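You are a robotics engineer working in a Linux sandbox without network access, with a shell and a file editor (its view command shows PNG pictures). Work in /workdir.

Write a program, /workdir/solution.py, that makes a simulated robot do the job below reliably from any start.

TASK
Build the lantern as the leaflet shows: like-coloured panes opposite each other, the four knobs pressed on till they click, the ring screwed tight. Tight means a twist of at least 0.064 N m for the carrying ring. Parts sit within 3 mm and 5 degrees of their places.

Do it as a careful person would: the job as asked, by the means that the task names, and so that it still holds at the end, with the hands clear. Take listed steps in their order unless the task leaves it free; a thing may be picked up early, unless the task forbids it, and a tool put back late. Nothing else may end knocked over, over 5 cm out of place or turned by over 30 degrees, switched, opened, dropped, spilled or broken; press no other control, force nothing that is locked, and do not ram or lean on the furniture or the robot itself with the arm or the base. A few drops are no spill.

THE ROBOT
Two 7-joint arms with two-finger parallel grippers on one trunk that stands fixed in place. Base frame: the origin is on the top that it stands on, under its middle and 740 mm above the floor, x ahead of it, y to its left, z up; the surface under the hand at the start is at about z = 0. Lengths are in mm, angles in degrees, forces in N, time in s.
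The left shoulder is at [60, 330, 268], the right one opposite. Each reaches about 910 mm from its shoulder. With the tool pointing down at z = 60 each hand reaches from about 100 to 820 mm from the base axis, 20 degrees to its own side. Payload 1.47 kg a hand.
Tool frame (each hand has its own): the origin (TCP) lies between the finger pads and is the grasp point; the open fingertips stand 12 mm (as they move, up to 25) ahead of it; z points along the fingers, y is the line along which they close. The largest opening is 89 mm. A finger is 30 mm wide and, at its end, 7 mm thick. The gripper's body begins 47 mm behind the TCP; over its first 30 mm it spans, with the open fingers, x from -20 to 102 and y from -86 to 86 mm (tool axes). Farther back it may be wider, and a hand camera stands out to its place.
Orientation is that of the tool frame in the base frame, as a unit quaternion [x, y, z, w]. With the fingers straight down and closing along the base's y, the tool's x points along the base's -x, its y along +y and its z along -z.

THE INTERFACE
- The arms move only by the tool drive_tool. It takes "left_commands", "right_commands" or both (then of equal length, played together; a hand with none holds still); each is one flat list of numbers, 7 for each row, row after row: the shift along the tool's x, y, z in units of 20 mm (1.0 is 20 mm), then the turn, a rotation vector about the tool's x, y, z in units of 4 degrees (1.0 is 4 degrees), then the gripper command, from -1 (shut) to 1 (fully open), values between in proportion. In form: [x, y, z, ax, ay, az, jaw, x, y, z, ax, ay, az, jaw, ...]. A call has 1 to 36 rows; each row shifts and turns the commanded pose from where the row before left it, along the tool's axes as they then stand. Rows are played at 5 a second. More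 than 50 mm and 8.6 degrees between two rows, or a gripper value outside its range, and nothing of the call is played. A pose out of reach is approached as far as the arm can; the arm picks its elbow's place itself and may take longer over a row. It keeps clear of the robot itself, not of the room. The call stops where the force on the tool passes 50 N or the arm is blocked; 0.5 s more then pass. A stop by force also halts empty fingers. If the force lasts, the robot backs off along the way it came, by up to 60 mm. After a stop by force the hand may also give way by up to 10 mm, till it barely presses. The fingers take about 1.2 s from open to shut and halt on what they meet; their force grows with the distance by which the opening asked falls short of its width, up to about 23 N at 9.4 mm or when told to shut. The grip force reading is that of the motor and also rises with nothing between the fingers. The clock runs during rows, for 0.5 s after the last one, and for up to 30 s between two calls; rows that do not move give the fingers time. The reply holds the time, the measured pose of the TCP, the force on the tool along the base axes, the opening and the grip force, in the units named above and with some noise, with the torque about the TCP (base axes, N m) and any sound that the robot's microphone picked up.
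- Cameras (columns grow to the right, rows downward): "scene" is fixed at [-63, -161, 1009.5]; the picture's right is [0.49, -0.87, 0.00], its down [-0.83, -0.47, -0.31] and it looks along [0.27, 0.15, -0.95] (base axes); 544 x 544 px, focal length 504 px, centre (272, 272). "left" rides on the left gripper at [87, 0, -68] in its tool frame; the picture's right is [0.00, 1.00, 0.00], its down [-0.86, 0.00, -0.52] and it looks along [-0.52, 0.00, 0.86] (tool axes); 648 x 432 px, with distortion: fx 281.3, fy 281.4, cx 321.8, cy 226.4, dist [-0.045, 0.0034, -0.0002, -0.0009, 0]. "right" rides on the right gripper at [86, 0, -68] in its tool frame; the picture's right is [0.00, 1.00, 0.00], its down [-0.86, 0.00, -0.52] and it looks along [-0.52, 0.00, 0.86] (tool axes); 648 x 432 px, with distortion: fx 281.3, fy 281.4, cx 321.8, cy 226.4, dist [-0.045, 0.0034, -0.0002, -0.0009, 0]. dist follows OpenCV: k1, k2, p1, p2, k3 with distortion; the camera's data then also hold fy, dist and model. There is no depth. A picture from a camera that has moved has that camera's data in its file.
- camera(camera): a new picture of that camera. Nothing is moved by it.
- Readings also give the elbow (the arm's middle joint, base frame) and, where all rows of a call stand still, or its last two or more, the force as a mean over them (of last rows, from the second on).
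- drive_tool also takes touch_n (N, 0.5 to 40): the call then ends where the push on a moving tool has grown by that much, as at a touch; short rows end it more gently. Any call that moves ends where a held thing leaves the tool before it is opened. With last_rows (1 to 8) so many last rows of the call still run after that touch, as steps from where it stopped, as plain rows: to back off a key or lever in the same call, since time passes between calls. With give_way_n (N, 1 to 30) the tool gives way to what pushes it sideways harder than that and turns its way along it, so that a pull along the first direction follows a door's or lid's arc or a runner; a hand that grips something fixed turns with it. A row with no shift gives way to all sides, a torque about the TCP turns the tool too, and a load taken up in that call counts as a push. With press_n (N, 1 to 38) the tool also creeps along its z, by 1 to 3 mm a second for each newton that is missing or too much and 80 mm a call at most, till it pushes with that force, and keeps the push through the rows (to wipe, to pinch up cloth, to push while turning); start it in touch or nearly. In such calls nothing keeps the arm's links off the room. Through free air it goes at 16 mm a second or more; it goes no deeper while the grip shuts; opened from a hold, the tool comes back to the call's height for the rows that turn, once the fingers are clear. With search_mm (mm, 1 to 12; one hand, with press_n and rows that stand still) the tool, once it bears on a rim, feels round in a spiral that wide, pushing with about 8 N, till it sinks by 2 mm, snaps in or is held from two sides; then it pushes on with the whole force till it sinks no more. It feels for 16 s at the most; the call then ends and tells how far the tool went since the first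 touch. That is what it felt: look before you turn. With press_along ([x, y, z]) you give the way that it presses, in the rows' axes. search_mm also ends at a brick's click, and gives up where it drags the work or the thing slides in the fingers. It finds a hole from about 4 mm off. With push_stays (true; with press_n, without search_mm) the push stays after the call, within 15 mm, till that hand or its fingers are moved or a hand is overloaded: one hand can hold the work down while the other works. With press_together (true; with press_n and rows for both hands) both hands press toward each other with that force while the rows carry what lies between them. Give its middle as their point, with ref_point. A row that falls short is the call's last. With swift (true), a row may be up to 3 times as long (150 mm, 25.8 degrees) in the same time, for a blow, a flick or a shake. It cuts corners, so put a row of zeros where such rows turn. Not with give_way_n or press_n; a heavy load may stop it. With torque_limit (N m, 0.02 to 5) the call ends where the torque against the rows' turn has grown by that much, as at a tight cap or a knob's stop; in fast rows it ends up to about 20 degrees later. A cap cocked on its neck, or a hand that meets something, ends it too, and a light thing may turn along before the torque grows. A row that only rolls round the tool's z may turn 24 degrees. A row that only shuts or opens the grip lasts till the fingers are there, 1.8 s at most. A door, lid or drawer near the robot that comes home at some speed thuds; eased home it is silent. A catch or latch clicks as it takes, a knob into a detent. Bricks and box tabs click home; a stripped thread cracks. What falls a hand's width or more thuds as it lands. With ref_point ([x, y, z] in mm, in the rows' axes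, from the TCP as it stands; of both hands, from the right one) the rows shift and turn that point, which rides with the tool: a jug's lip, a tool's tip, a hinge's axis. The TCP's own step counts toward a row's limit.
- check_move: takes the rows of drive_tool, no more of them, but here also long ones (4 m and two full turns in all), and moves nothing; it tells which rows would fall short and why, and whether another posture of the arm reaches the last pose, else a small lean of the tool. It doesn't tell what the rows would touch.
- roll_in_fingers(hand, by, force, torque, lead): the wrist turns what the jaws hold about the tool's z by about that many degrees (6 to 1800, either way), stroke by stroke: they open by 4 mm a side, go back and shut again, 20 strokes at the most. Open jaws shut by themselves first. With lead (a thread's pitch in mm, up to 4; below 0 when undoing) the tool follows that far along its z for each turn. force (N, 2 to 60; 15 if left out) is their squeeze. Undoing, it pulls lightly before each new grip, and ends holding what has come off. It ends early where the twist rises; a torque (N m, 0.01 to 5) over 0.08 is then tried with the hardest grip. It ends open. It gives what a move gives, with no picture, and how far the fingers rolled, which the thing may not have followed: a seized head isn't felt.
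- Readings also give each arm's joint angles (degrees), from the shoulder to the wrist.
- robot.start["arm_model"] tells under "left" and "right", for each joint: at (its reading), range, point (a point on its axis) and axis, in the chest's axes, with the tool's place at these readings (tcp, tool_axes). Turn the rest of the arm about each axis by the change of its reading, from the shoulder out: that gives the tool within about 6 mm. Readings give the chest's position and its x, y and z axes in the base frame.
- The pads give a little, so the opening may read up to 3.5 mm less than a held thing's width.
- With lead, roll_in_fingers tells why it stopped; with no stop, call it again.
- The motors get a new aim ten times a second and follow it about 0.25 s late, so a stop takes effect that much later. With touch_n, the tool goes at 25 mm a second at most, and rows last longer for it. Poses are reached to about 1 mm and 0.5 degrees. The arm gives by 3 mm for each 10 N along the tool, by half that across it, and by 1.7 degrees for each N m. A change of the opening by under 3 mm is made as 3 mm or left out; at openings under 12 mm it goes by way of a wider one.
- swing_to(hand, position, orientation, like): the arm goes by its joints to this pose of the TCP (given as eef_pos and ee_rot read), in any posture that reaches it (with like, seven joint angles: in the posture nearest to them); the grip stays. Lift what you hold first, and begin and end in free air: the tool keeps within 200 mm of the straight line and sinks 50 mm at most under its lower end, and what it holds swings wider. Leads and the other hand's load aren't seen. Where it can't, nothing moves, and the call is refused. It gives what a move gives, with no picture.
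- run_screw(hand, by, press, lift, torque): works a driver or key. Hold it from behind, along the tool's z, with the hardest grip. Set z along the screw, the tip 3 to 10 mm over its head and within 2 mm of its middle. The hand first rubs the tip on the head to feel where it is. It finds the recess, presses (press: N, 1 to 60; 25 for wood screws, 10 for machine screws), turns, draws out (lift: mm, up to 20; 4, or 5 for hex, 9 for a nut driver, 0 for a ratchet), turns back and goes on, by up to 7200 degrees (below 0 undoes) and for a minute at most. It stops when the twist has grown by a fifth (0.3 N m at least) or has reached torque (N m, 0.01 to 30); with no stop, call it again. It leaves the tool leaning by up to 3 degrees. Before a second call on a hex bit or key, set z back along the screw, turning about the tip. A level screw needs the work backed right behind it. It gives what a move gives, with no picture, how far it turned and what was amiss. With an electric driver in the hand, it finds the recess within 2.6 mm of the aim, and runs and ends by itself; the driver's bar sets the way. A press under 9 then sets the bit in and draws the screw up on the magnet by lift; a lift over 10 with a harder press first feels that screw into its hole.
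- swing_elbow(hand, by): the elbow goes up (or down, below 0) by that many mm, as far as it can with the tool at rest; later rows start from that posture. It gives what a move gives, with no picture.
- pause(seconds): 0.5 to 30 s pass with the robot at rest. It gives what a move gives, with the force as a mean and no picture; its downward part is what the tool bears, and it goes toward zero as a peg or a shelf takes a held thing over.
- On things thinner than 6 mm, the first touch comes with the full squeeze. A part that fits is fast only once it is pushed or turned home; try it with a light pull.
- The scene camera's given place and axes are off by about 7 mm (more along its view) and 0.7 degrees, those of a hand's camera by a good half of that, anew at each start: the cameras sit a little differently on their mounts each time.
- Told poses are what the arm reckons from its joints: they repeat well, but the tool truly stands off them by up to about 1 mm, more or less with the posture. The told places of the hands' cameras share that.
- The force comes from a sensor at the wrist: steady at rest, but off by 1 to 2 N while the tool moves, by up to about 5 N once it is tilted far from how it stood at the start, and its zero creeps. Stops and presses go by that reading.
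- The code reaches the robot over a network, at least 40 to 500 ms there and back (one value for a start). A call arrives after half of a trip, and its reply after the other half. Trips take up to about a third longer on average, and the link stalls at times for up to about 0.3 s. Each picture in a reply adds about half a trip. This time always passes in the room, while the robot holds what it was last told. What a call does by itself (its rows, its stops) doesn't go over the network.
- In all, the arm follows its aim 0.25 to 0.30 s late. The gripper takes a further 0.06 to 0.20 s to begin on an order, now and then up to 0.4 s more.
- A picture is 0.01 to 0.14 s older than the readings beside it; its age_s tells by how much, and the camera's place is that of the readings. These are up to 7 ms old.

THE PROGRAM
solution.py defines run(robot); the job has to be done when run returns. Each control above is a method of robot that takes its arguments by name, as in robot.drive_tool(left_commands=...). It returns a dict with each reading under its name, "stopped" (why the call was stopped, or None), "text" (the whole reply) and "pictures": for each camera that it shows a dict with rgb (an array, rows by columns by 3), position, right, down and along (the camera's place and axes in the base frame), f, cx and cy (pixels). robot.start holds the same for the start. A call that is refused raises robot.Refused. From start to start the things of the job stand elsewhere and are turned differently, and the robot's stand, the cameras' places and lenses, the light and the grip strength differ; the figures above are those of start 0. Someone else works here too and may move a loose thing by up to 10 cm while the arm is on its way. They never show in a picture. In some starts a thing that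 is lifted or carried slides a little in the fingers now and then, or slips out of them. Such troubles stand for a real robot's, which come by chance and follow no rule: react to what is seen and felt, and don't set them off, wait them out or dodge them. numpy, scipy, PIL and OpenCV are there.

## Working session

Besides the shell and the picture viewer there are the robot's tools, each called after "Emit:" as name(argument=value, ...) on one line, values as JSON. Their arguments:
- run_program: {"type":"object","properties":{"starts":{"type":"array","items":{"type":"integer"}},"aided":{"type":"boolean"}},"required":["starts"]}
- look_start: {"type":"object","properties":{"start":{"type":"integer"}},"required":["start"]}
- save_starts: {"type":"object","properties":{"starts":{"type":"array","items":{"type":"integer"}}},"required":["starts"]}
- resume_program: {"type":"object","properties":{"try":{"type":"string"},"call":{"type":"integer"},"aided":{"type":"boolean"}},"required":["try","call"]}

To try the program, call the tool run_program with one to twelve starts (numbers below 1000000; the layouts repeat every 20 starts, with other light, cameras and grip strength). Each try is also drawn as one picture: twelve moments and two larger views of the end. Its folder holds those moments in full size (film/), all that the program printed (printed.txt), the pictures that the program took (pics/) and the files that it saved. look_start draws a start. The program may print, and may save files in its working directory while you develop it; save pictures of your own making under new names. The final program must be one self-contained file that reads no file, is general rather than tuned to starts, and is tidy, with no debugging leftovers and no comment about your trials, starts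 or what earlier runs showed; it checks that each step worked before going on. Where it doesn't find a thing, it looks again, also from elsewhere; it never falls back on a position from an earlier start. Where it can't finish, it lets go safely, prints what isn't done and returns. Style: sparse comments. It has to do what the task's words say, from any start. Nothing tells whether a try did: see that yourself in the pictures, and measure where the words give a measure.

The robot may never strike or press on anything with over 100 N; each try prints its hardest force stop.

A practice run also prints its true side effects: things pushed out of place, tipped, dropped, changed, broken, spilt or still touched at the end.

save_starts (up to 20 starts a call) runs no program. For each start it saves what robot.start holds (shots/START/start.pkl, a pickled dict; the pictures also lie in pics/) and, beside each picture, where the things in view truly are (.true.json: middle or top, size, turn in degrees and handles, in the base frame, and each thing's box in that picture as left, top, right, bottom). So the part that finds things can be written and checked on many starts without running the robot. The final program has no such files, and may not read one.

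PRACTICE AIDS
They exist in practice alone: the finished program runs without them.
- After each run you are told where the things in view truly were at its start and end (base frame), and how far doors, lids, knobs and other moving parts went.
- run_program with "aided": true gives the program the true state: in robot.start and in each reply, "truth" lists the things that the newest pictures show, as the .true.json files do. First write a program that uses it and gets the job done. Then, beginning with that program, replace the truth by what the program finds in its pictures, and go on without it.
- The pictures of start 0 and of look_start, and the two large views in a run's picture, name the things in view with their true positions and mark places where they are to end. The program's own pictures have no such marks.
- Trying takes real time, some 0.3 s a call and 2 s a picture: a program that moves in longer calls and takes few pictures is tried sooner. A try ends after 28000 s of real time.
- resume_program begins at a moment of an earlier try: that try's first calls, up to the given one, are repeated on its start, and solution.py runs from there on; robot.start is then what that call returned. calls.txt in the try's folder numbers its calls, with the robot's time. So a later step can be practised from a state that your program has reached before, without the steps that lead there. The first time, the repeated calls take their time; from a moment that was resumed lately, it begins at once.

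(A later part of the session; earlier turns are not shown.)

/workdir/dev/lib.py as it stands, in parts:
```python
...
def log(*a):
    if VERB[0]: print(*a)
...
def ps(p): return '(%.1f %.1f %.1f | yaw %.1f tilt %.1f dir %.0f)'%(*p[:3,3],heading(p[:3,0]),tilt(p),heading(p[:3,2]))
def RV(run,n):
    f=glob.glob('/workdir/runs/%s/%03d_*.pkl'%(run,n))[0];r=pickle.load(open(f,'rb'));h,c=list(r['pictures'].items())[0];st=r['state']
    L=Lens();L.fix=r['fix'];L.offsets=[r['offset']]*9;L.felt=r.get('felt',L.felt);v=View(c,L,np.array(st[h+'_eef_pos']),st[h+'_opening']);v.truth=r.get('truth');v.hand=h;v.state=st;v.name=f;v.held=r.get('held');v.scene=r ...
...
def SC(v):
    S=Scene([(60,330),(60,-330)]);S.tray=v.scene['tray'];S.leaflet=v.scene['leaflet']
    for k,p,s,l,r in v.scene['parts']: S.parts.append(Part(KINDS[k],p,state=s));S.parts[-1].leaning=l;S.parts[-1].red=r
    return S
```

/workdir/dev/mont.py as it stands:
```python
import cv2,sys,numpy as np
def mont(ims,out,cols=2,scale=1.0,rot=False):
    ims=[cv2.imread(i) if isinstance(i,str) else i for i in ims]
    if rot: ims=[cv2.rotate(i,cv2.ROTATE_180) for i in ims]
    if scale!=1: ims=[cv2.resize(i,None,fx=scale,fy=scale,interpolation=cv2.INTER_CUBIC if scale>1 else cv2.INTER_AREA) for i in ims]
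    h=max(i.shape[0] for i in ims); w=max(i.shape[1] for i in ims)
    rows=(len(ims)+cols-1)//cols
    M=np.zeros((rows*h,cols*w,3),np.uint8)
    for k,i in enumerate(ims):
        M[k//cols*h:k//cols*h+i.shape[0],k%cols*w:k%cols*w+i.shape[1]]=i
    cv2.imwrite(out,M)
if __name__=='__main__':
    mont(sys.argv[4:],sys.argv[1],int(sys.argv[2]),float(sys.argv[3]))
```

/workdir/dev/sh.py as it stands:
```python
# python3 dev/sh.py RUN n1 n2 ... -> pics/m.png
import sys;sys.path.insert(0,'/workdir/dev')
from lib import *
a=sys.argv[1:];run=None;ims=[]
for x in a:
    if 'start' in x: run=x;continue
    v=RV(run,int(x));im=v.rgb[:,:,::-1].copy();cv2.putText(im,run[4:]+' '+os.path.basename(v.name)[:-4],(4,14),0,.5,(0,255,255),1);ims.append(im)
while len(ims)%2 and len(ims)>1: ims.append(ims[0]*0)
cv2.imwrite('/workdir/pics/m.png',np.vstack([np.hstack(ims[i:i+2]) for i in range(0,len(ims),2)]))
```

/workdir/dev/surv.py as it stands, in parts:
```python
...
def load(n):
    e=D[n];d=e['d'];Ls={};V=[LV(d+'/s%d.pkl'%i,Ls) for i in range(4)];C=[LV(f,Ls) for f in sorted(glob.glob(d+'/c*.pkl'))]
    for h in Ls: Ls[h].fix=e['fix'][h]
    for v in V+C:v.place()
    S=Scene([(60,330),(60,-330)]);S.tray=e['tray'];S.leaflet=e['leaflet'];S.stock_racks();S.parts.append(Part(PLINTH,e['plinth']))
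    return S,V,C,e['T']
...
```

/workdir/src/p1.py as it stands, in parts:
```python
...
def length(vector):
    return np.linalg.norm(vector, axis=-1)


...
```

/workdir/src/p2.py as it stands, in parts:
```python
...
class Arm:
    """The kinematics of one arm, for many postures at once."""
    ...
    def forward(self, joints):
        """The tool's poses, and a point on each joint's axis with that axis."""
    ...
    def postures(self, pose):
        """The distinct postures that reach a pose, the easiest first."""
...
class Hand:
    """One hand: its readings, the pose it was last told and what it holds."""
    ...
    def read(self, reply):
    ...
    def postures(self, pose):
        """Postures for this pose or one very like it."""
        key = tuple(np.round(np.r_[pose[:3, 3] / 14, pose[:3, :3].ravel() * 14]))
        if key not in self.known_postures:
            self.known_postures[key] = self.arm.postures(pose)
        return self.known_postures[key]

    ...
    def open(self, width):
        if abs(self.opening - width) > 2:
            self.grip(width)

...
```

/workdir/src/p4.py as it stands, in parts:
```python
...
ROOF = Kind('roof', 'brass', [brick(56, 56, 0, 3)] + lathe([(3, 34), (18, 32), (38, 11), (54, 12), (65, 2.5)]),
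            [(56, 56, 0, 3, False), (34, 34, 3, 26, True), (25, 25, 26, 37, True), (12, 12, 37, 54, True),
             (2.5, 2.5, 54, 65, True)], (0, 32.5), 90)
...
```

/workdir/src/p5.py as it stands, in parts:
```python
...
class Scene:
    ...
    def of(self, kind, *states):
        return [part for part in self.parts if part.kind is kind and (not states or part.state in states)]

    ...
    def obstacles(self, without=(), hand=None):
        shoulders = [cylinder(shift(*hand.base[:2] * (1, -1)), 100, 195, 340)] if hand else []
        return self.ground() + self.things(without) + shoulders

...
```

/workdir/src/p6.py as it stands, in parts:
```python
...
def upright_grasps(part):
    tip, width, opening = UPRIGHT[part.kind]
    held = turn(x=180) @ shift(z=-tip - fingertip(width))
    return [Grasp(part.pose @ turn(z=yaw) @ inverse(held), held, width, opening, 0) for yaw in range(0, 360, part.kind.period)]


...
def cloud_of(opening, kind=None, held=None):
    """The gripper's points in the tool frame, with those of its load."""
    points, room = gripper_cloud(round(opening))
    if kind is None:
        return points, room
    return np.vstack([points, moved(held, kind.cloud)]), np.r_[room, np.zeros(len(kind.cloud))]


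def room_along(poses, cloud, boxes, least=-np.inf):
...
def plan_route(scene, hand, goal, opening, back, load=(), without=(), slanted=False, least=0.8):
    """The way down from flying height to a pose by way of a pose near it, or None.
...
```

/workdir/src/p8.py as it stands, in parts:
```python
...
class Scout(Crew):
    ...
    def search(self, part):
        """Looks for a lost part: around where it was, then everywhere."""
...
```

```bash
cd /workdir; grep -n "STEP fetch roof" runs/018_start65/log.txt; awk '/STEP fetch roof/{f=1} f' runs/018_start65/log.txt | head -60 | cut -c1-220
```

```text
505:STEP fetch roof @628
STEP fetch roof @628
 route left cost 8.6 (222.7 241.3 86.9 | yaw -178.7 tilt 180.0 dir -92) [ -34.  -40.   35.  139. -158.  -77.  -10.]
  676.1 r [362.7 -13.4 289.3] e [0.3 0.8 0.8] F [0.3 0.5 0.3] Tz 0.01 op 22.9 
  679.6 r [ 248.9 -540.5  400.1] e [-1.1 -0.5  0.1] F [0.5 0.8 0. ] Tz 0.01 op 22.9 {'swing': [-17.0, -38.0, -19.0, 119.0, -11.0, 97.0, -153.0]}
   refused [ -34.  -40.   35.  139. -158.  -77.  -10.] it found no way there; nothing moved
  683.6 l [509.4 417.3 605.6] e [-0.1 -0.3  0.5] F [ 0.4 -0.3 -0.3] Tz 0.07 op 22.9 {'swing': [-25.0, -39.0, 8.0, 129.0, -85.0, 10.0, -81.0]}
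   refused [ -34.  -40.   35.  139. -158.  -77.  -10.] it found no way there; nothing moved
  686.0 l [459.6 205.6 407.1] e [ 0.  -0.3  0. ] F [-0.1 -0.7 -0.1] Tz 0.09 op 22.9 {'swing': [-29.0, -40.0, 21.0, 134.0, -122.0, -33.0, -45.0]}
   refused [ -34.  -40.   35.  139. -158.  -77.  -10.] it found no way there; nothing moved
 route left cost 8.6 (222.7 241.3 86.9 | yaw 91.3 tilt 180.0 dir -92) [ -34.  -40.   35.  139. -158.  -77. -100.]
  688.7 l [222.1 242.  265.2] e [-0.6  0.7  0.3] F [ 0.3 -0.9 -0.1] Tz -0.01 op 22.9 {'swing': [-34.0, -40.0, 35.0, 139.0, -158.0, -77.0, -100.0]}
  690.9 l [222.4 242.1 265.3] e [-0.3  0.8  0.4] F [ 0.2 -0.8 -0.1] Tz -0.01 op 44.7 
  693.4 l [222.5 241.7 142.3] e [-0.2  0.4  0.4] F [ 0.1 -0.8 -0.1] Tz 0.0 op 44.7 
  pic 061_grab_roof
  sight roof (221.7 241.9 19.8 | yaw 91.5 tilt 0.0 dir -59) matched 0.91
  racked roof at [221.7 241.9  52.3] tilt 0 dir -59 TRUE d [-0.3 -0.1 -0.7] tilt 0 yaw -89.0
  695.1 l [222.5 241.7 142.3] e [ 0.7 -0.2  0.4] F [ 0.3 -0.8 -0.1] Tz 0.0 op 44.7 
  696.4 l [221.7 241.8 122.5] e [-0.1 -0.1 -0.1] F [ 0.2 -0.8  0. ] Tz 0.0 op 44.7 
  699.1 l [221.8 242.1  86.9] e [0.  0.2 0. ] F [ 0.4 -0.7  0.1] Tz 0.0 op 44.7 {'touch_n': 5}
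  700.9 l [222.  242.   87.1] e [0.2 0.1 0.2] F [ 0.5 -1.   0. ] Tz 0.03 op 24.9 
  702.0 l [222.  242.   87.1] e [0.2 0.1 0.2] F [ 0.7 -1.4  0. ] Tz 0.02 op 24.9 
  703.9 l [222.  241.6 108.8] e [ 0.2 -0.3 -0.1] F [ 0.4 -0.9 -3. ] Tz 0.0 op 24.9 
  706.0 l [221.8 241.9 142.3] e [ 0.  -0.   0.4] F [ 0.5 -0.7 -3. ] Tz 0.0 op 24.9 
STEP mount roof @706
 route left cost 1.6 (319.8 -16.1 211.4 | yaw 0.9 tilt 180.0 dir 91) [ 53.  -9.   0. 110.  -0.  79.  54.]
  708.4 l [222.9 241.  265.1] e [ 0.2 -0.3  0.2] F [ 0.4 -0.8 -3.2] Tz -0.01 op 24.9 
   refused [ 53.  -9.   0. 110.  -0.  79.  54.] it found no way there; nothing moved
   refused [ 13. -23.  16. 124. -80.   2. -20.] it found no way there; nothing moved
  711.3 l [382.6  35.4 370.5] e [-0.2  0.5  0. ] F [ 0.  -0.8 -2.8] Tz 0.05 op 24.9 {'swing': [-7.0, -30.0, 25.0, 131.0, -121.0, -37.0, -57.0]}
   refused [ 13. -23.  16. 124. -80.   2. -20.] it found no way there; nothing moved
 route left cost 1.6 (319.8 -16.1 211.4 | yaw -89.1 tilt 180.0 dir 1) [ 53.  -9.  -0. 110.  -0.  79. -36.]
   refused [ 53.  -9.  -0. 110.  -0.  79. -36.] it found no way there; nothing moved
   refused [ 23. -19.  12. 120. -61.  21. -46.] it found no way there; nothing moved
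   refused [  8. -25.  19. 125. -91.  -8. -51.] it found no way there; nothing moved
 route left cost 1.6 (319.8 -16.1 211.4 | yaw -179.1 tilt 180.0 dir -89) [  53.   -9.    0.  110.   -0.   79. -126.]
   refused [  53.   -9.    0.  110.   -0.   79. -126.] it found no way there; nothing moved
   refused [ 23. -19.  12. 120. -61.  21. -91.] it found no way there; nothing moved
   refused [  8. -25.  19. 125. -91.  -8. -74.] it found no way there; nothing moved
 route left cost 2.4 (319.8 -16.1 211.4 | yaw 90.9 tilt 180.0 dir -179) [ 53.  -9.   0. 110.  -0.  79. 144.]
   refused [ 53.  -9.   0. 110.  -0.  79. 144.] it found no way there; nothing moved
   refused [ 23. -19.  12. 120. -61.  21.  44.] it found no way there; nothing moved
   refused [  8. -25.  19. 125. -91.  -8.  -6.] it found no way there; nothing moved
FAILED no hand can get there
STEP mount roof @711
 route left cost 1.2 (319.8 -16.1 211.4 | yaw 0.9 tilt 180.0 dir 91) [ 53.  -9.   0. 110.  -0.  79.  54.]
   refused [ 53.  -9.   0. 110.  -0.  79.  54.] it found no way there; nothing moved
   refused [ 23. -19.  12. 120. -61.  21.  -1.] it found no way there; nothing moved
   refused [  8. -25.  19. 125. -91.  -8. -29.] it found no way there; nothing moved
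 route left cost 1.2 (319.8 -16.1 211.4 | yaw -89.1 tilt 180.0 dir 1) [ 53.  -9.  -0. 110.  -0.  79. -36.]
   refused [ 53.  -9.  -0. 110.  -0.  79. -36.] it found no way there; nothing moved
   refused [ 23. -19.  12. 120. -61.  21. -46.] it found no way there; nothing moved
   refused [  8. -25.  19. 125. -91.  -8. -51.] it found no way there; nothing moved
 route left cost 1.2 (319.8 -16.1 211.4 | yaw -179.1 tilt 180.0 dir -89) [  53.   -9.    0.  110.   -0.   79. -126.]
   refused [  53.   -9.    0.  110.   -0.   79. -126.] it found no way there; nothing moved
   refused [ 23. -19.  12. 120. -61.  21. -91.] it found no way there; nothing moved
   refused [  8. -25.  19. 125. -91.  -8. -74.] it found no way there; nothing moved
 route left cost 12.0 (319.8 -16.1 211.4 | yaw 90.9 tilt 180.0 dir -179) [ 53.  -9.   0. 110.  -0.  79. 144.]
   refused [ 53.  -9.   0. 110.  -0.  79. 144.] it found no way there; nothing moved
   refused [ 23. -19.  12. 120. -61.  21.  44.] it found no way there; nothing moved
   refused [  8. -25.  19. 125. -91.  -8.  -6.] it found no way there; nothing moved
```

```bash
cd /workdir; cat > dev/swr.py <<'E'
exec(open('/workdir/dev/lib.py').read())
st=pickle.load(open('shots/5/start.pkl','rb'))
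A={h[0]:Arm(st['arm_model'][h],np.array(st['chest position'])) for h in('left','right')}
rows=set()
for f in glob.glob('runs/01[4-8]_*/log.txt'):
    cur={};hand=None;pos={}
    for l in open(f):
        m=re.match(r' route (\w)',l)
        if m: hand=m[1]
        m=re.match(r'\s+[\d.]+ (\w) \[([^\]]*)\]',l)
        if m:
            h=m[1];p=np.array(m[2].split(),float);s=re.search(r"'swing': \[([^\]]*)\]",l)
            if s:
                j=np.array(eval(s[1]))
                if h in cur and length(pos[h]-cur[h][1])<5: rows.add((h,tuple(cur[h][0]),tuple(j),1))
                cur[h]=j,p
            pos[h]=p
        m=re.match(r'\s+refused \[([^\]]*)\]',l)
        if m and hand in cur and length(pos[hand]-cur[hand][1])<5: rows.add((hand,tuple(cur[hand][0]),tuple(np.array(m[1].split(),float)),0))
out=[]
for h,a,b,ok in rows:
    P=A[h].forward(np.linspace(a,b,40))[0][:,:3,3];d=P[-1]-P[0];t=((P-P[0])@d/max(1,d@d)).clip(0,1)
    dev=length(P-P[0]-t[:,None]*d).max();dev2=length(P-np.linspace(P[0],P[-1],40)).max();sink=min(P[0,2],P[-1,2])-P[:,2].min()
    out.append((ok,dev,dev2,sink,h,np.array(a),np.array(b)))
print(len(out))
for o in sorted([o for o in out if not o[0]],key=lambda o:o[1]): print('REF %.0f %.0f sink %.0f'%o[1:4],*o[4:])
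for o in sorted([o for o in out if o[0]],key=lambda o:-o[1])[:14]: print('ok %.0f %.0f sink %.0f'%o[1:4],*o[4:])
for o in sorted([o for o in out if o[0]],key=lambda o:-o[3])[:5]: print('ok %.0f %.0f sink %.0f'%o[1:4],*o[4:])
E
python3 dev/swr.py | cut -c1-170
```

```text
217
REF 10 15 sink 0 l [ -11.  -35.   19.  137. -123.  -36.   71.] [  6. -32.  14. 133. -93.  -7.  91.]
REF 10 15 sink 0 l [ -11.  -35.   19.  137. -123.  -36.   71.] [  6. -32.  14. 133. -93.  -7.  68.]
REF 10 15 sink 0 l [ -11.  -35.   19.  137. -123.  -36.   71.] [  6. -32.  14. 133. -93.  -7.  46.]
REF 10 15 sink 0 l [ -11.  -35.   19.  137. -123.  -36.   71.] [  6. -32.  14. 133. -93.  -7.  23.]
REF 12 16 sink 0 l [  -7.  -30.   25.  131. -121.  -37.  -57.] [  8. -25.  19. 125. -91.  -8.  -6.]
REF 12 16 sink 0 l [  -7.  -30.   25.  131. -121.  -37.  -57.] [  8. -25.  19. 125. -91.  -8. -29.]
REF 12 16 sink 0 l [  -7.  -30.   25.  131. -121.  -37.  -57.] [  8. -25.  19. 125. -91.  -8. -51.]
REF 12 16 sink 0 l [  -7.  -30.   25.  131. -121.  -37.  -57.] [  8. -25.  19. 125. -91.  -8. -74.]
REF 16 28 sink 0 l [ -11.  -35.   19.  137. -123.  -36.   71.] [ 11. -32.  13. 133. -82.   3.  67.]
REF 22 30 sink 0 l [  -7.  -30.   25.  131. -121.  -37.  -57.] [ 13. -23.  16. 124. -80.   2. -20.]
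REF 26 65 sink 0 l [ -11.  -35.   19.  137. -123.  -36.   71.] [ 23. -30.   9. 130. -62.  23. 110.]
REF 26 65 sink 0 l [ -11.  -35.   19.  137. -123.  -36.   71.] [ 23. -30.   9. 130. -62.  23.  65.]
REF 26 65 sink 0 l [ -11.  -35.   19.  137. -123.  -36.   71.] [ 23. -30.   9. 130. -62.  23.  20.]
REF 26 65 sink 0 l [ -11.  -35.   19.  137. -123.  -36.   71.] [ 23. -30.   9. 130. -62.  23. -25.]
REF 42 67 sink 0 l [  -7.  -30.   25.  131. -121.  -37.  -57.] [ 23. -19.  12. 120. -61.  21.  44.]
REF 42 67 sink 0 l [  -7.  -30.   25.  131. -121.  -37.  -57.] [ 23. -19.  12. 120. -61.  21.  -1.]
REF 42 67 sink 0 l [  -7.  -30.   25.  131. -121.  -37.  -57.] [ 23. -19.  12. 120. -61.  21. -46.]
REF 42 67 sink 0 l [  -7.  -30.   25.  131. -121.  -37.  -57.] [ 23. -19.  12. 120. -61.  21. -91.]
REF 44 44 sink 0 r [ 74. -24. -22. 126. 107. -26. -38.] [ 76. -10. -16. 118.  67.  13.   5.]
REF 45 45 sink 0 l [ -29.  -40.   21.  134. -122.  -33.  -45.] [ -34.  -40.   35.  139. -158.  -77.  -10.]
REF 45 45 sink 0 r [ 74. -24. -22. 126. 107. -26. -38.] [ 74.  -8. -16. 114.  68.  16.   5.]
REF 46 49 sink 0 r [ 74. -24. -22. 126. 107. -26. -38.] [ 73.  -1. -20. 102.  70.  21.   2.]
REF 48 49 sink 0 r [ 74. -24. -22. 126. 107. -26. -38.] [ 73.  -5. -16. 109.  69.  19.   5.]
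REF 67 82 sink 1 l [ -47.  -43.   31.  142. -158.  -78.   64.] [ 11. -32.  13. 133. -82.   3.  67.]
REF 70 85 sink 0 l [ -34.  -40.   35.  139. -158.  -77. -100.] [ 13. -23.  16. 124. -80.   2. -20.]
REF 76 76 sink 0 r [ 74. -24. -22. 126. 107. -26. -38.] [ 75.  -3. -15. 110.  55.  29.  20.]
REF 147 147 sink 0 r [ 74. -24. -22. 126. 107. -26. -38.] [ 78.   3. -11. 110.  26.  51.  49.]
REF 152 154 sink 0 r [ 74. -24. -22. 126. 107. -26. -38.] [ 75.   8. -11. 102.  29.  57.  49.]
REF 158 159 sink 0 l [-25. -39.   8. 129. -85.  10. -81.] [ -34.  -40.   35.  139. -158.  -77.  -10.]
REF 160 163 sink 0 r [ 74. -24. -22. 126. 107. -26. -38.] [ 73.  14. -12.  92.  31.  63.  49.]
REF 164 170 sink 0 r [ 74. -24. -22. 126. 107. -26. -38.] [ 72.  22. -19.  79.  33.  68.  42.]
REF 182 227 sink 0 l [ -11.  -35.   19.  137. -123.  -36.   71.] [ 55. -25.  -0. 124.  -0.  81. -32.]
REF 182 227 sink 0 l [ -11.  -35.   19.  137. -123.  -36.   71.] [ 55. -25.   0. 124.   0.  81.  58.]
REF 182 227 sink 0 l [ -11.  -35.   19.  137. -123.  -36.   71.] [  55.  -25.    0.  124.   -0.   81. -122.]
REF 182 227 sink 0 l [ -11.  -35.   19.  137. -123.  -36.   71.] [ 55. -25.   0. 124.  -0.  81. 148.]
REF 202 232 sink 0 l [  -7.  -30.   25.  131. -121.  -37.  -57.] [ 53.  -9.   0. 110.  -0.  79. 144.]
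REF 202 232 sink 0 l [  -7.  -30.   25.  131. -121.  -37.  -57.] [ 53.  -9.   0. 110.  -0.  79.  54.]
REF 202 232 sink 0 l [  -7.  -30.   25.  131. -121.  -37.  -57.] [ 53.  -9.  -0. 110.  -0.  79. -36.]
REF 202 232 sink 0 l [  -7.  -30.   25.  131. -121.  -37.  -57.] [  53.   -9.    0.  110.   -0.   79. -126.]
REF 229 233 sink 0 r [ 73. -45. -28. 142. 160. -81. -97.] [ 75.  -3. -15. 110.  55.  29.  20.]
REF 243 314 sink 117 r [ 74. -24. -22. 126. 107. -26. -38.] [ 82.  30.  -2.  94. -55. 129. 137.]
REF 261 319 sink 105 r [ 74. -24. -22. 126. 107. -26. -38.] [ 77.  41.  -2.  77. -50. 139. 137.]
REF 263 420 sink 75 r [ 73. -45. -28. 142. 160. -81. -97.] [ 77.  41.  -2.  77. -50. 139. 137.]
REF 279 337 sink 0 l [ -34.  -40.   35.  139. -158.  -77. -100.] [ 53.  -9.   0. 110.  -0.  79.  54.]
REF 281 327 sink 93 r [ 74. -24. -22. 126. 107. -26. -38.] [ 72.  52.  -2.  58. -46. 151. 136.]
REF 297 315 sink 83 r [ 74. -24. -22. 126. 107. -26. -38.] [ 70.  68. -18.  33. -42. 162. 123.]
REF 309 343 sink 1 l [ -47.  -43.   31.  142. -158.  -78.   64.] [ 55. -25.   0. 124.   0.  81.  58.]
REF 365 387 sink 0 l [ -17.  -38.  -19.  119.  -11.   97. -153.] [ -34.  -40.   35.  139. -158.  -77.  -10.]
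ok 374 389 sink 2 r [ -17.  -38.  -19.  120.  -11.   97. -153.] [ 73. -45. -28. 142. 160. -81. -97.]
ok 371 389 sink 0 r [ -17.  -38.  -19.  119.  -11.   97. -153.] [  30.  -24.    8.  145. -140.  -46.  103.]
ok 370 389 sink 0 r [ -17.  -38.  -19.  120.  -11.   97. -153.] [  30.  -24.    8.  145. -140.  -46.  103.]
ok 365 387 sink 0 l [ -34.  -40.   35.  139. -158.  -77. -100.] [ -17.  -38.  -19.  119.  -11.   97. -153.]
ok 344 368 sink 0 l [ -17.  -38.  -19.  120.  -11.   97. -153.] [  10.  -20.    5.  144. -140.  -55.   81.]
ok 344 368 sink 0 r [ -17.  -38.  -19.  120.  -11.   97. -153.] [  10.  -20.    5.  144. -140.  -55.   81.]
ok 343 367 sink 0 r [ -17.  -38.  -19.  120.  -12.   97. -153.] [   9.  -20.    5.  144. -140.  -55.   81.]
ok 342 367 sink 0 r [ -17.  -38.  -19.  119.  -11.   97. -153.] [   9.  -20.    5.  144. -140.  -55.   81.]
ok 342 366 sink 0 r [ -17.  -38.  -19.  120.  -11.   97. -153.] [   9.  -20.    5.  144. -140.  -55.   81.]
ok 329 373 sink 0 l [ -47.  -43.   31.  142. -158.  -78.   64.] [ -17.  -38.  -19.  119.  -12.   97. -153.]
ok 280 313 sink 13 r [  30.  -24.    8.  145. -140.  -46.  103.] [ -31.  -23.   -1.  141.   26.   80. -130.]
ok 244 249 sink 0 l [ 64.  20.   1.  92.  33.  62. -84.] [ -17.  -38.  -19.  120.  -11.   97. -153.]
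ok 233 241 sink 0 l [ -17.  -38.  -19.  120.  -11.   97. -153.] [  62.   29.    9.   72.   -1.   87. -154.]
ok 228 237 sink 0 r [  49.   41.    1.   64.    9.   64. -129.] [ -17.  -38.  -19.  120.  -11.   97. -153.]
ok 81 81 sink 42 l [ 31. -46.   0. 146.  -0.  80.  13.] [  -2.  -26.   -1.  160.   74.  100. -136.]
ok 57 60 sink 39 l [   4.   16.    1.  115.   59.  118. -140.] [  71.   13.    0.   94.    8.   75. -111.]
ok 27 43 sink 24 r [ 65.   9.  -0. 107.  -6.  78. -21.] [  15.   -2.    1.  136.   49.   89. -141.]
ok 280 313 sink 13 r [  30.  -24.    8.  145. -140.  -46.  103.] [ -31.  -23.   -1.  141.   26.   80. -130.]
ok 67 76 sink 11 l [  10.   13.    1.  124.   68.  120. -140.] [ -17.  -38.  -19.  120.  -11.   97. -153.]
```

```bash
cd /workdir; cat > dev/t40.py <<'E'
exec(open('/workdir/dev/lib.py').read())
for run,n in(('018_start65',61),('018_start68',71)):
    v=RV(run,n);print(v.state[v.hand+'_joint angles'])
class RB:
    start=pickle.load(open('/workdir/shots/5/start.pkl','rb'))
H=[Hand(RB,h) for h in('left','right')]
v=RV('018_start65',61);S=SC(v);roof=S.of(ROOF)[0]
for g in upright_grasps(roof):
    for h in H:
        r=plan_route(S,h,g.tool,g.opening,55,(ROOF,g.held),[roof])
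        print(h.name,ps(g.tool),room_along([g.tool],cloud_of(44),S.obstacles([roof],h)),[p.round() for p in h.postures(g.tool)],r and (r.cost,r.joints.round()))
for h in H: print(h.arm.points.round(),h.arm.limits.T)
E
python3 dev/t40.py | cut -c1-250
```

```text
[-27.4, -28.2, 40.7, 152.7, -156.7, -51.9, -93.7]
[74.3, -30.2, -43.9, 163.9, 149.2, -43.1, -93.9]
left (222.7 241.3 86.9 | yaw 91.3 tilt 180.0 dir -92) 40 [array([ -35.,  -21.,   52.,  157., -154.,  -39.,  -95.]), array([ 92., -21., -52., 157., 154., -39., -26.])] (np.float64(6.867930118870763), array([ -34.,  -40.,   35.,  139., -158.,  -77., -1
right (222.7 241.3 86.9 | yaw 91.3 tilt 180.0 dir -92) 16.320434049901394 [array([ 74.,  33.,   0.,  96.,  -0.,  51., -17.])] None
left (222.7 241.3 86.9 | yaw -178.7 tilt 180.0 dir -92) 12.27051415693073 [array([ -35.,  -21.,   52.,  157., -154.,  -39.,   -5.]), array([ 93., -21., -52., 157., 154., -39.,  64.]), array([-22., -91.,  65., 176.,  65.,  93., 163.])] (np.float64(6.8
right (222.7 241.3 86.9 | yaw -178.7 tilt 180.0 dir -92) 1.1036196757617063 [array([  74.,   33.,   -0.,   96.,    0.,   51., -107.])] None
left (222.7 241.3 86.9 | yaw -88.7 tilt 180.0 dir -92) 40 [array([ -35.,  -21.,   52.,  157., -154.,  -39.,   85.]), array([ 89., -19., -49., 156., 157., -39., 151.])] (np.float64(7.513771272604126), array([ -34.,  -40.,   35.,  139., -158.,  -77.,  
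right (222.7 241.3 86.9 | yaw -88.7 tilt 180.0 dir -92) 20.425499341830474 [array([ 88.,  34., -17.,  96.,  12.,  52., 155.]), array([  30.,   50.,   59.,   93.,  -47.,   64., -170.])] None
left (222.7 241.3 86.9 | yaw 1.3 tilt 180.0 dir -92) 40 [array([  93.,  -21.,  -52.,  157.,  154.,  -39., -116.]), array([ -53.,  -35.,   61.,  160., -137.,  -48.,  153.]), array([  -1.,  -12.,   25.,  155., -171.,  -36., -162.])] (np.float64(6.99295
right (222.7 241.3 86.9 | yaw 1.3 tilt 180.0 dir -92) 13.868237465396732 [array([74., 33.,  0., 96., -0., 51., 73.])] None
[[ 60. 330. 268.]
 [ 60. 330. 268.]
 [ -8. 440. 531.]
 [ 32. 413. 553.]
 [306. 194. 558.]
 [306. 194. 558.]
 [364. 145. 461.]] [[-175. -116. -175.   -3. -175.  -95. -175.]
 [ 175.  118.  175.  181.  175.  178.  175.]]
[[  60. -330.  268.]
 [  60. -330.  268.]
 [   5. -450.  529.]
 [  50. -431.  548.]
 [ 351. -251.  530.]
 [ 351. -251.  530.]
 [ 413. -208.  433.]] [[-175. -116. -175.   -3. -175.  -95. -175.]
 [ 175.  118.  175.  181.  175.  178.  175.]]
```

```bash
cd /workdir; awk '/STEP plan/{f=1} f' runs/018_start70/log.txt | head -60 | cut -c1-220; ls runs/018_start70 runs/018_start70/film | tr '\n' ' '; grep -l "no longer" runs/*/log.txt
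```

```text
STEP plan @174
SITE (301.6 55.2 12.0 | yaw 90.2 tilt 0.0 dir -144) plinth (198.9 46.8 10.3 | yaw 77.4 tilt 8.0 dir -179)
STEP tidy plinth @174
TIDY burner [354.7 122.8  28. ]
 route right cost 0.7 (354.7 115.5 109.5 | yaw 90.0 tilt 172.0 dir 90) [ 55.   9.   0. 113.   6.  51. -39.]
  219.6 r [355.1 115.  109.6] e [ 0.4 -0.5  0.1] F [0.3 0.2 0.1] Tz 0.0 op 88.8 
  pic 031_view
 route right cost 0.8 (362.0 122.8 109.5 | yaw 180.0 tilt 172.0 dir 180) [  54.   19.    0.   97.    7.   69. -129.]
  224.9 r [362.3 122.6 109.2] e [ 0.3 -0.2 -0.3] F [ 1.  -0.2 -0.2] Tz -0.01 op 88.8 
  pic 032_view
  ident burner [356.2 122.9  28. ] 92.0 tilt 0.0 dir 0) lean False 1348/1354 fill 0.98 con 1.92
  loose burner at [356.2 122.9  28. ] tilt 0 dir 0 TRUE d [ 1.2 -0.1  0. ] tilt 0 yaw -112.0
 route right cost 0.8 (356.2 122.9 51.7 | yaw 112.0 tilt 180.0 dir -158) [ 57.  14.   0. 101.  -0.  65. -55.]
  231.0 r [356.  122.3 101.9] e [-0.2 -0.6  0.2] F [0.7 0.  0.4] Tz -0.01 op 88.8 
  233.5 r [356.6 123.1 101.9] e [0.4 0.2 0.2] F [0.8 0.  0.3] Tz 0.0 op 56.8 
  pic 033_grab_burner
  sight burner (355.4 123.9 12.0 | yaw 112.0 tilt 0.1 dir 110) matched 0.82
  loose burner at [355.4 123.9  28. ] tilt 0 dir 110 TRUE d [ 0.4  0.9 -0. ] tilt 0 yaw -112.0
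  235.7 r [355.2 123.6 101.8] e [-0.2 -0.3  0.1] F [0.6 0.2 0.4] Tz -0.01 op 56.8 
  237.2 r [355.3 123.3  83.8] e [-0.1 -0.6 -0.4] F [ 0.1 -0.2  0.1] Tz -0.01 op 56.8 
  240.2 r [355.8 123.5  51.6] e [ 0.4 -0.4 -0.1] F [0.5 0.1 0.3] Tz 0.0 op 56.8 {'touch_n': 5}
  242.1 r [355.7 123.6  52.1] e [ 0.3 -0.3  0.4] F [ 0.8 -0.1  0.2] Tz 0.01 op 40.4 
  243.4 r [355.7 123.6  52.1] e [ 0.3 -0.3  0.4] F [ 0.6 -0.1  0.2] Tz -0.01 op 40.4 
  245.8 r [355.7 123.3  72.5] e [ 0.3 -0.6  0.8] F [ 0.3  0.1 -1.5] Tz -0.01 op 40.4 
  247.6 r [355.4 123.8 102.2] e [-0.  -0.1  0.5] F [ 0.5 -0.1 -1.3] Tz 0.0 op 40.4 
STEP put_down right @174
 route right cost 2.1 (410.0 160.0 52.7 | yaw -79.0 tilt 180.0 dir 180) [ 54.  26.  -0.  83.  -0.  71. 134.]
  249.9 r [356.2 122.2 219.3] e [-0.  -0.7 -0.4] F [ 0.5 -0.5 -1.4] Tz -0.01 op 40.4 
  254.7 r [410.2 159.7 219.8] e [ 0.2 -0.3  0.1] F [ 0.5  0.2 -1.3] Tz -0.01 op 40.4 {'swing': [54.0, 26.0, -0.0, 83.0, -0.0, 71.0, 134.0]}
  257.8 r [410.6 160.2  97.8] e [0.6 0.2 0.1] F [ 0.5  0.  -1.4] Tz 0.0 op 40.4 
  259.7 r [410.1 160.1  74.4] e [ 0.1  0.1 -0.3] F [ 0.3  0.  -0.9] Tz -0.01 op 40.4 
  263.2 r [410.4 160.1  52.4] e [0.4 0.1 1.7] F [ 0.5 -0.2  0.5] Tz -0.01 op 40.4 {'touch_n': 3} stopped in row 10 (right hand): touch
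  265.0 r [410.4 160.1  52.4] e [0. 0. 0.] F [ 0.6 -0.1  0. ] Tz -0.01 op 54.8 
  266.9 r [410.2 159.8  77.1] e [ 0.  -0.2 -0.3] F [ 0.3 -0.1 -0.2] Tz -0.01 op 54.8 
  268.4 r [408.9 160.5  97.7] e [-1.1  0.5  0. ] F [ 0.5 -0.3  0.2] Tz -0.01 op 54.8 
STEP tidy plinth @174
STEP set_plinth @174
 route right cost 0.5 (190.2 46.6 72.2 | yaw -12.8 tilt 172.0 dir 1) [ 75. -16.   0. 130.  -8.  64.  91.]
  273.6 r [189.1  47.  120.9] e [-1.1  0.4 -1.3] F [0.5 0.  0.1] Tz -0.01 op 54.8 
  275.8 r [189.5  47.1 120.9] e [-0.7  0.5 -1.3] F [ 0.4 -0.1  0.2] Tz -0.01 op 58.0 
  pic 034_grab_plinth
  sight plinth (199.9 47.7 10.8 | yaw -12.9 tilt 8.0 dir -179) matched 0.91
  loose plinth at [197.   47.6  32.1] tilt 8 dir -179 TRUE d [1.  0.6 0.1] tilt 8 yaw -13.0
  278.1 r [190.7  47.5 122.2] e [-0.6 -0.1  0. ] F [ 0.5 -0.2  0.1] Tz -0.01 op 58.0 
  279.6 r [190.6  47.9 104.6] e [-0.7  0.3 -0.1] F [ 0.4 -0.4  0.1] Tz 0.0 op 58.0 
  282.6 r [190.2  47.9  72.5] e [-1.1  0.3  0.3] F [ 0.3 -0.3  0.1] Tz -0.01 op 58.0 {'touch_n': 5}
  285.1 r [190.1  47.7  72.6] e [-1.2  0.1  0.4] F [ 0.1 -0.3  0.3] Tz -0.03 op 42.0 
  286.5 r [190.   47.7  72.6] e [-1.3  0.1  0.4] F [0.2 0.1 0.2] Tz -0.01 op 42.0 
  289.0 r [190.9  48.7  89.9] e [-0.4  1.1 -6.7] F [ 0.7 -0.3  0. ] Tz -0.01 op 26.8  stopped in row 5 (right hand): the held thing left the tool
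FAILED the plinth slipped
STEP search plinth @174
 route right cost 0.3 (234.5 48.8 207.2 | yaw -0.0 tilt 172.0 dir -0) [ 69. -11.   0. 132.  -9.  57.  73.]
  296.7 r [234.9  48.3 207.4] e [ 0.4 -0.5  0.2] F [ 0.7 -0.2 -0.2] Tz -0.01 op 0.0 
  299.2 r [234.7  48.4 207. ] e [ 0.2 -0.4 -0.2] F [ 0.7 -0.1 -0.1] Tz -0.01 op 88.8 
  pic 035_view
 route right cost 1.2 (196.5 86.8 207.2 | yaw 90.0 tilt 172.0 dir 90) [ 71. -10.  -0. 132.   3.  51. -21.]
  304.5 r [195.5  86.9 207.6] e [-1.   0.1  0.4] F [ 0.7 -0.2 -0.2] Tz 0.0 op 88.8 
  pic 036_view
 route right cost 2.1 (158.5 48.8 207.2 | yaw 180.0 tilt 172.0 dir 180) [  72.  -12.   -0.  132.    8.   64. -113.]
  310.2 r [158.4  48.4 207.3] e [-0.1 -0.4  0.1] F [ 0.5  0.2 -0.3] Tz -0.01 op 88.8 
runs/018_start70: 001_fingers.pkl 002_fingers.pkl 003_fingers.pkl 004_fingers.pkl 005_sweep.pkl 006_sweep.pkl 007_sweep.pkl 008_sweep.pkl 009_sweep.pkl 010_sweep.pkl 011_sweep.pkl 012_sweep.pkl 013_sweep.pkl 014_sweep.pkl 015_sweep.pkl 016_sweep.pkl 017_view.pkl 018_view.pkl 019_view.pkl 020_view.pkl 021_view.pkl 022_view.pkl 023_sweep.pkl 024_sweep.pkl 025_sweep.pkl 026_sweep.pkl 027_sweep.pkl 028_sweep.pkl 029_sweep.pkl 030_sweep.pkl 031_view.pkl 032_view.pkl 033_grab_burner.pkl 034_grab_plinth.pkl 035_view.pkl 036_view.pkl 037_view.pkl 038_grab_plinth.pkl 039_view.pkl 040_view.pkl 041_view.pkl 042_grab_plinth.pkl 043_view.pkl 044_view.pkl 045_view.pkl 046_grab_plinth.pkl 047_view.pkl 048_view.pkl 049_view.pkl 050_grab_plinth.pkl 051_view.pkl 052_view.pkl 053_view.pkl 054_grab_plinth.pkl 055_view.pkl 056_view.pkl 057_view.pkl 058_grab_plinth.pkl 059_view.pkl 060_view.pkl 061_view.pkl 062_grab_plinth.pkl 063_view.pkl 064_view.pkl 065_view.pkl 066_grab_plinth.pkl 067_view.pkl 068_view.pkl 069_view.pkl 070_grab_plinth.pkl 071_view.pkl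 072_view.pkl 073_view.pkl 074_grab_plinth.pkl 075_view.pkl 076_view.pkl 077_view.pkl 078_grab_plinth.pkl 079_view.pkl 080_view.pkl 081_view.pkl 082_grab_plinth.pkl calls.txt film film.png log.txt pics printed.txt solution.py  runs/018_start70/film: 00_0s.png 01_30s.png 02_71s.png 03_97s.png 04_148s.png 05_217s.png 06_274s.png 07_377s.png 08_475s.png 09_589s.png 10_813s.png 11_869s.png runs/014_start42/log.txt
runs/014_start47/log.txt
```

```bash
cd /workdir; grep -n "held thing\|plinth at\|route" runs/018_start70/log.txt | awk '/plinth at|held thing/' | cut -c1-170 | head -40; grep -B3 -A3 "no longer" runs/014_start4[27]/log.txt | cut -c1-200 | head -40; python3 dev/sh.py 018_start70 34 35 36 37; for r in runs/01[2-8]*; do grep -A14 "grab_plinth" $r/log.txt | grep -m1 -A2 "op 4[12]" | tail -1 | cut -c1-150 | sed "s|^|$r|"; done
```

```text
176:  loose plinth at [197.   47.6  32.1] tilt 8 dir -179 TRUE d [1.  0.6 0.1] tilt 8 yaw -13.0
182:  289.0 r [190.9  48.7  89.9] e [-0.4  1.1 -6.7] F [ 0.7 -0.3  0. ] Tz -0.01 op 26.8  stopped in row 5 (right hand): the held thing left the tool
202:  loose plinth at [193.9  48.4  31.6] tilt 8 dir -179 TRUE d [0.9 0.4 0.6] tilt 7 yaw -13.0
208:  331.7 r [188.8  49.9  90.7] e [ 0.3  1.5 -5.5] F [ 0.2  0.2 -0.5] Tz -0.02 op 22.4  stopped in row 5 (right hand): the held thing left the tool
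231:  loose plinth at [191.   49.6  31.3] tilt 7 dir -179 TRUE d [1.  0.6 0.3] tilt 7 yaw -14.0
237:  378.8 r [185.4  49.8  89.6] e [-0.3  0.3 -6.5] F [ 0.5  0.1 -0.6] Tz -0.03 op 13.2  stopped in row 5 (right hand): the held thing left the tool
262:  loose plinth at [189.3  46.4  31.1] tilt 7 dir -180 TRUE d [-0.7 -0.6  0.1] tilt 7 yaw -15.0
268:  434.7 l [185.5  45.4  95. ] e [ 1.4 -1.  -0.8] F [0.2 0.2 0.1] Tz -0.01 op 26.8  stopped in row 6 (left hand): the held thing left the tool
290:  loose plinth at [187.2  47.1  30.8] tilt 7 dir -179 TRUE d [-0.8  0.1 -0.2] tilt 7 yaw -15.0
296:  479.1 l [182.7  46.1  86.9] e [ 0.5 -1.  -8.8] F [-0.3 -0.2  0.2] Tz 0.0 op 26.0  stopped in row 5 (left hand): the held thing left the tool
318:  loose plinth at [185.6  49.5  30.5] tilt 7 dir -179 TRUE d [-0.4 -0.5 -0.5] tilt 7 yaw -15.0
324:  524.1 l [182.1  49.3  86.8] e [ 1.3 -0.2 -8.6] F [-0.1  0.5  0.2] Tz 0.0 op 31.6  stopped in row 5 (left hand): the held thing left the tool
344:  loose plinth at [186.1  50.3  31.1] tilt 7 dir 180 TRUE d [ 0.1 -0.7  0.1] tilt 7 yaw -14.0
350:  565.4 l [181.7  50.8  88.1] e [ 0.7  0.5 -7.6] F [-0.1  0.1  0.3] Tz 0.0 op 27.6  stopped in row 5 (left hand): the held thing left the tool
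373:  loose plinth at [189.3  52.   31.2] tilt 7 dir -179 TRUE d [1.3 0.  0.2] tilt 7 yaw -13.0
379:  618.8 r [184.8  53.1  90.4] e [ 0.6  1.1 -5.3] F [ 0.9  0.3 -0.1] Tz -0.01 op 28.0  stopped in row 5 (right hand): the held thing left the tool
402:  loose plinth at [185.5  53.   30.9] tilt 7 dir -179 TRUE d [ 0.5  0.  -0.1] tilt 7 yaw -14.0
408:  663.4 r [181.1  52.9  88. ] e [ 0.5 -0.1 -7.4] F [ 0.9  0.4 -0.2] Tz -0.02 op 12.4  stopped in row 5 (right hand): the held thing left the tool
430:  loose plinth at [182.4  52.4  30.7] tilt 7 dir -179 TRUE d [0.4 0.4 0.7] tilt 7 yaw -15.0
436:  710.0 r [177.6  53.6  90. ] e [-0.1  1.4 -5.2] F [ 1.1  0.5 -0.1] Tz -0.02 op 20.8  stopped in row 5 (right hand): the held thing left the tool
460:  loose plinth at [179.   52.3  30.3] tilt 6 dir -179 TRUE d [-0.   0.3  0.3] tilt 6 yaw -15.0
466:  762.9 r [175.8  53.4  87.9] e [ 1.3  1.2 -7. ] F [ 1.   0.5 -0.3] Tz -0.02 op 22.4  stopped in row 5 (right hand): the held thing left the tool
488:  loose plinth at [177.6  51.9  30.2] tilt 6 dir -179 TRUE d [ 0.6 -0.1  0.2] tilt 6 yaw -15.0
494:  808.8 r [174.1  52.4  92.4] e [ 1.1  0.6 -2.6] F [ 1.4  0.3 -0.2] Tz -0.03 op 9.6  stopped in row 7 (right hand): the held thing left the tool
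517:  loose plinth at [175.2  49.9  29.9] tilt 6 dir -180 TRUE d [ 0.2 -0.1 -0.1] tilt 6 yaw -16.0
523:  858.8 l [170.6  48.8  92.4] e [ 0.  -1.1 -2.5] F [ 0.3 -0.5  0.4] Tz 0.02 op 16.8  stopped in row 7 (left hand): the held thing left the tool
runs/014_start42/log.txt-  445.7 l [ 322.1 -114.1  162.2] e [-0.5  0.5  0.4] F [-0.2  0.2  0. ] Tz -0.01 op 22.3 
runs/014_start42/log.txt-  pic 050_grab_pane
runs/014_start42/log.txt-  sight pane (322.5 -112.0 16.3 | yaw -179.4 tilt 0.0 dir -167) matched 0.26
runs/014_start42/log.txt:FAILED the pane is no longer where it was
runs/014_start42/log.txt-  448.3 l [ 322.8 -115.4  288. ] e [ 0.2 -0.8 -0.5] F [ 0.   0.  -0.1] Tz -0.01 op 22.3 
runs/014_start42/log.txt-STEP mount pane [-43.   0.  38.] True
runs/014_start42/log.txt- route left cost 0.3 (323.2 -164.6 106.8 | yaw -179.3 tilt 180.0 dir 98) [  62.   16.    0.   86.   -0.   77. -117.]
--
runs/014_start47/log.txt-  388.7 l [290.6 186.3 112.2] e [ 0.7 -0.8  0.2] F [-0.1 -0.6  0. ] Tz 0.02 op 88.8 
runs/014_start47/log.txt-  pic 055_view
runs/014_start47/log.txt-  ident burner [289.7 181.4  30.5] .8 tilt 76.0 dir 20) lean False 560/594 fill 0.53 con 1.46
runs/014_start47/log.txt:FAILED the burner is no longer where it was
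runs/014_start47/log.txt-  391.9 l [289.7 187.9 193.5] e [-0.2  0.8 -0.5] F [-0.1 -0.4 -0.4] Tz 0.02 op 88.8 
runs/014_start47/log.txt-STEP mount burner [ 0.  0. 38.]
runs/014_start47/log.txt- route left cost 0.6 (289.9 141.8 207.2 | yaw -90.0 tilt 172.0 dir -90) [ 35. -39.  -0. 154.   7.  61. -58.]
--
runs/014_start47/log.txt-  1111.7 l [ 183.1 -187.7   76.5] e [-0.4 -0.2 -0.7] F [ 0.  -0.8  0. ] Tz 0.02 op 28.0 
runs/014_start47/log.txt-  pic 129_grab_knob
runs/014_start47/log.txt-  sight knob (129.1 -184.1 7.3 | yaw 138.8 tilt 87.0 dir 49) fill 0.00 con 0.00
runs/014_start47/log.txt:FAILED the knob is no longer where it was
runs/014_start47/log.txt-  1114.5 l [ 183.7 -187.5  276.9] e [ 0.2 -0.   0. ] F [-0.1 -0.6 -0.3] Tz 0.02 op 28.0 
runs/014_start47/log.txt-STEP mount knob [-43. -43. 138.]
runs/014_start47/log.txt- route left cost 1.2 (469.0 -225.1 92.0 | yaw -0.0 tilt 172.0 dir -0) [56. 47. -1. 43. -6. 85. 56.]
--
runs/014_start47/log.txt-  1148.6 r [ 478.8 -217.4   79.4] e [-0.   0.1  0.2] F [-0.3 -0.4  0.2] Tz -0.02 op 27.2 
runs/014_start47/log.txt-  pic 132_grab_knob
runs/014_start47/log.txt-  sight knob (480.6 -214.6 7.3 | yaw -24.8 tilt 87.0 dir -115) fill 0.57 con 1.45
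runs/014_start47/log.txt:FAILED the knob is no longer where it was
runs/014_start47/log.txt-  1151.3 r [ 478.2 -218.   277.5] e [-0.6 -0.5 -1.4] F [-0.2 -0.8 -0.2] Tz -0.01 op 27.2 
runs/014_start47/log.txt-STEP mount knob [-43. -43. 138.]
runs/014_start47/log.txt-FAILED no knob can be taken
runs/013_start41  162.3 r [225.6 156.7  86.3] e [-0.4 -0.6 -0.3] F [ -0.3  -1.5 -11.7] Tz -0.01 op 42.0  right joints allow a turn about the tool's z of: [270.0, -150
runs/013_start46  134.7 l [264.8 114.7  86.5] e [-1.   0.2 -0.3] F [  0.4  -0.4 -12.2] Tz 0.0 op 42.1  left joints allow a turn about the tool's z of: [160.0, -240.0]
runs/014_start42  152.0 r [189.1 138.4  87.3] e [-0.3  0.5  0.7] F [  0.1   0.6 -11.8] Tz 0.0 op 42.0 
runs/014_start45  158.3 l [239.   -7.4  87.3] e [-0.1  0.3  0.7] F [  0.1   0.3 -12.6] Tz -0.01 op 42.0 
runs/014_start47  158.8 l [240.6  85.3  88. ] e [-0.4 -0.1  1.5] F [ -0.5  -0.6 -12.8] Tz 0.0 op 42.0 
runs/014_start49  131.5 l [237.7  40.5  86.7] e [-0.6 -0.2  0. ] F [  0.   -0.1 -11.8] Tz -0.01 op 42.0 
runs/014_start51  217.3 l [251.8  32.5  87.3] e [-0.4 -0.8  0.8] F [ 0.1  0.4 -0.5] Tz 0.01 op 26.7  stopped in row 3 (left hand): the held thing left the tool
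runs/014_start54  143.6 l [166.3  65.6  87.1] e [-0.1  0.3  0.3] F [ -0.2   0.  -12.9] Tz -0.01 op 42.0 
runs/018_start65  189.4 r [238.7  -9.1  88.1] e [ 0.3 -0.8  1.5] F [ -0.5   0.  -12.9] Tz -0.01 op 42.0 
runs/018_start67  151.0 l [241.3  86.4  87. ] e [-0.1  1.   0.2] F [ -0.3   0.3 -13.1] Tz 0.0 op 42.0 
runs/018_start68  184.8 l [220.3 -77.2  86.7] e [-0.1  0.  -0.1] F [ -0.6   0.5 -10.7] Tz -0.02 op 42.0 
runs/018_start69  157.8 l [237.5  41.1  86.9] e [-0.4  0.3  0.2] F [  0.   -0.5 -12.9] Tz 0.0 op 42.0 
runs/018_start70  289.0 r [190.9  48.7  89.9] e [-0.4  1.1 -6.7] F [ 0.7 -0.3  0. ] Tz -0.01 op 26.8  stopped in row 5 (right hand): the held thing left the tool
```

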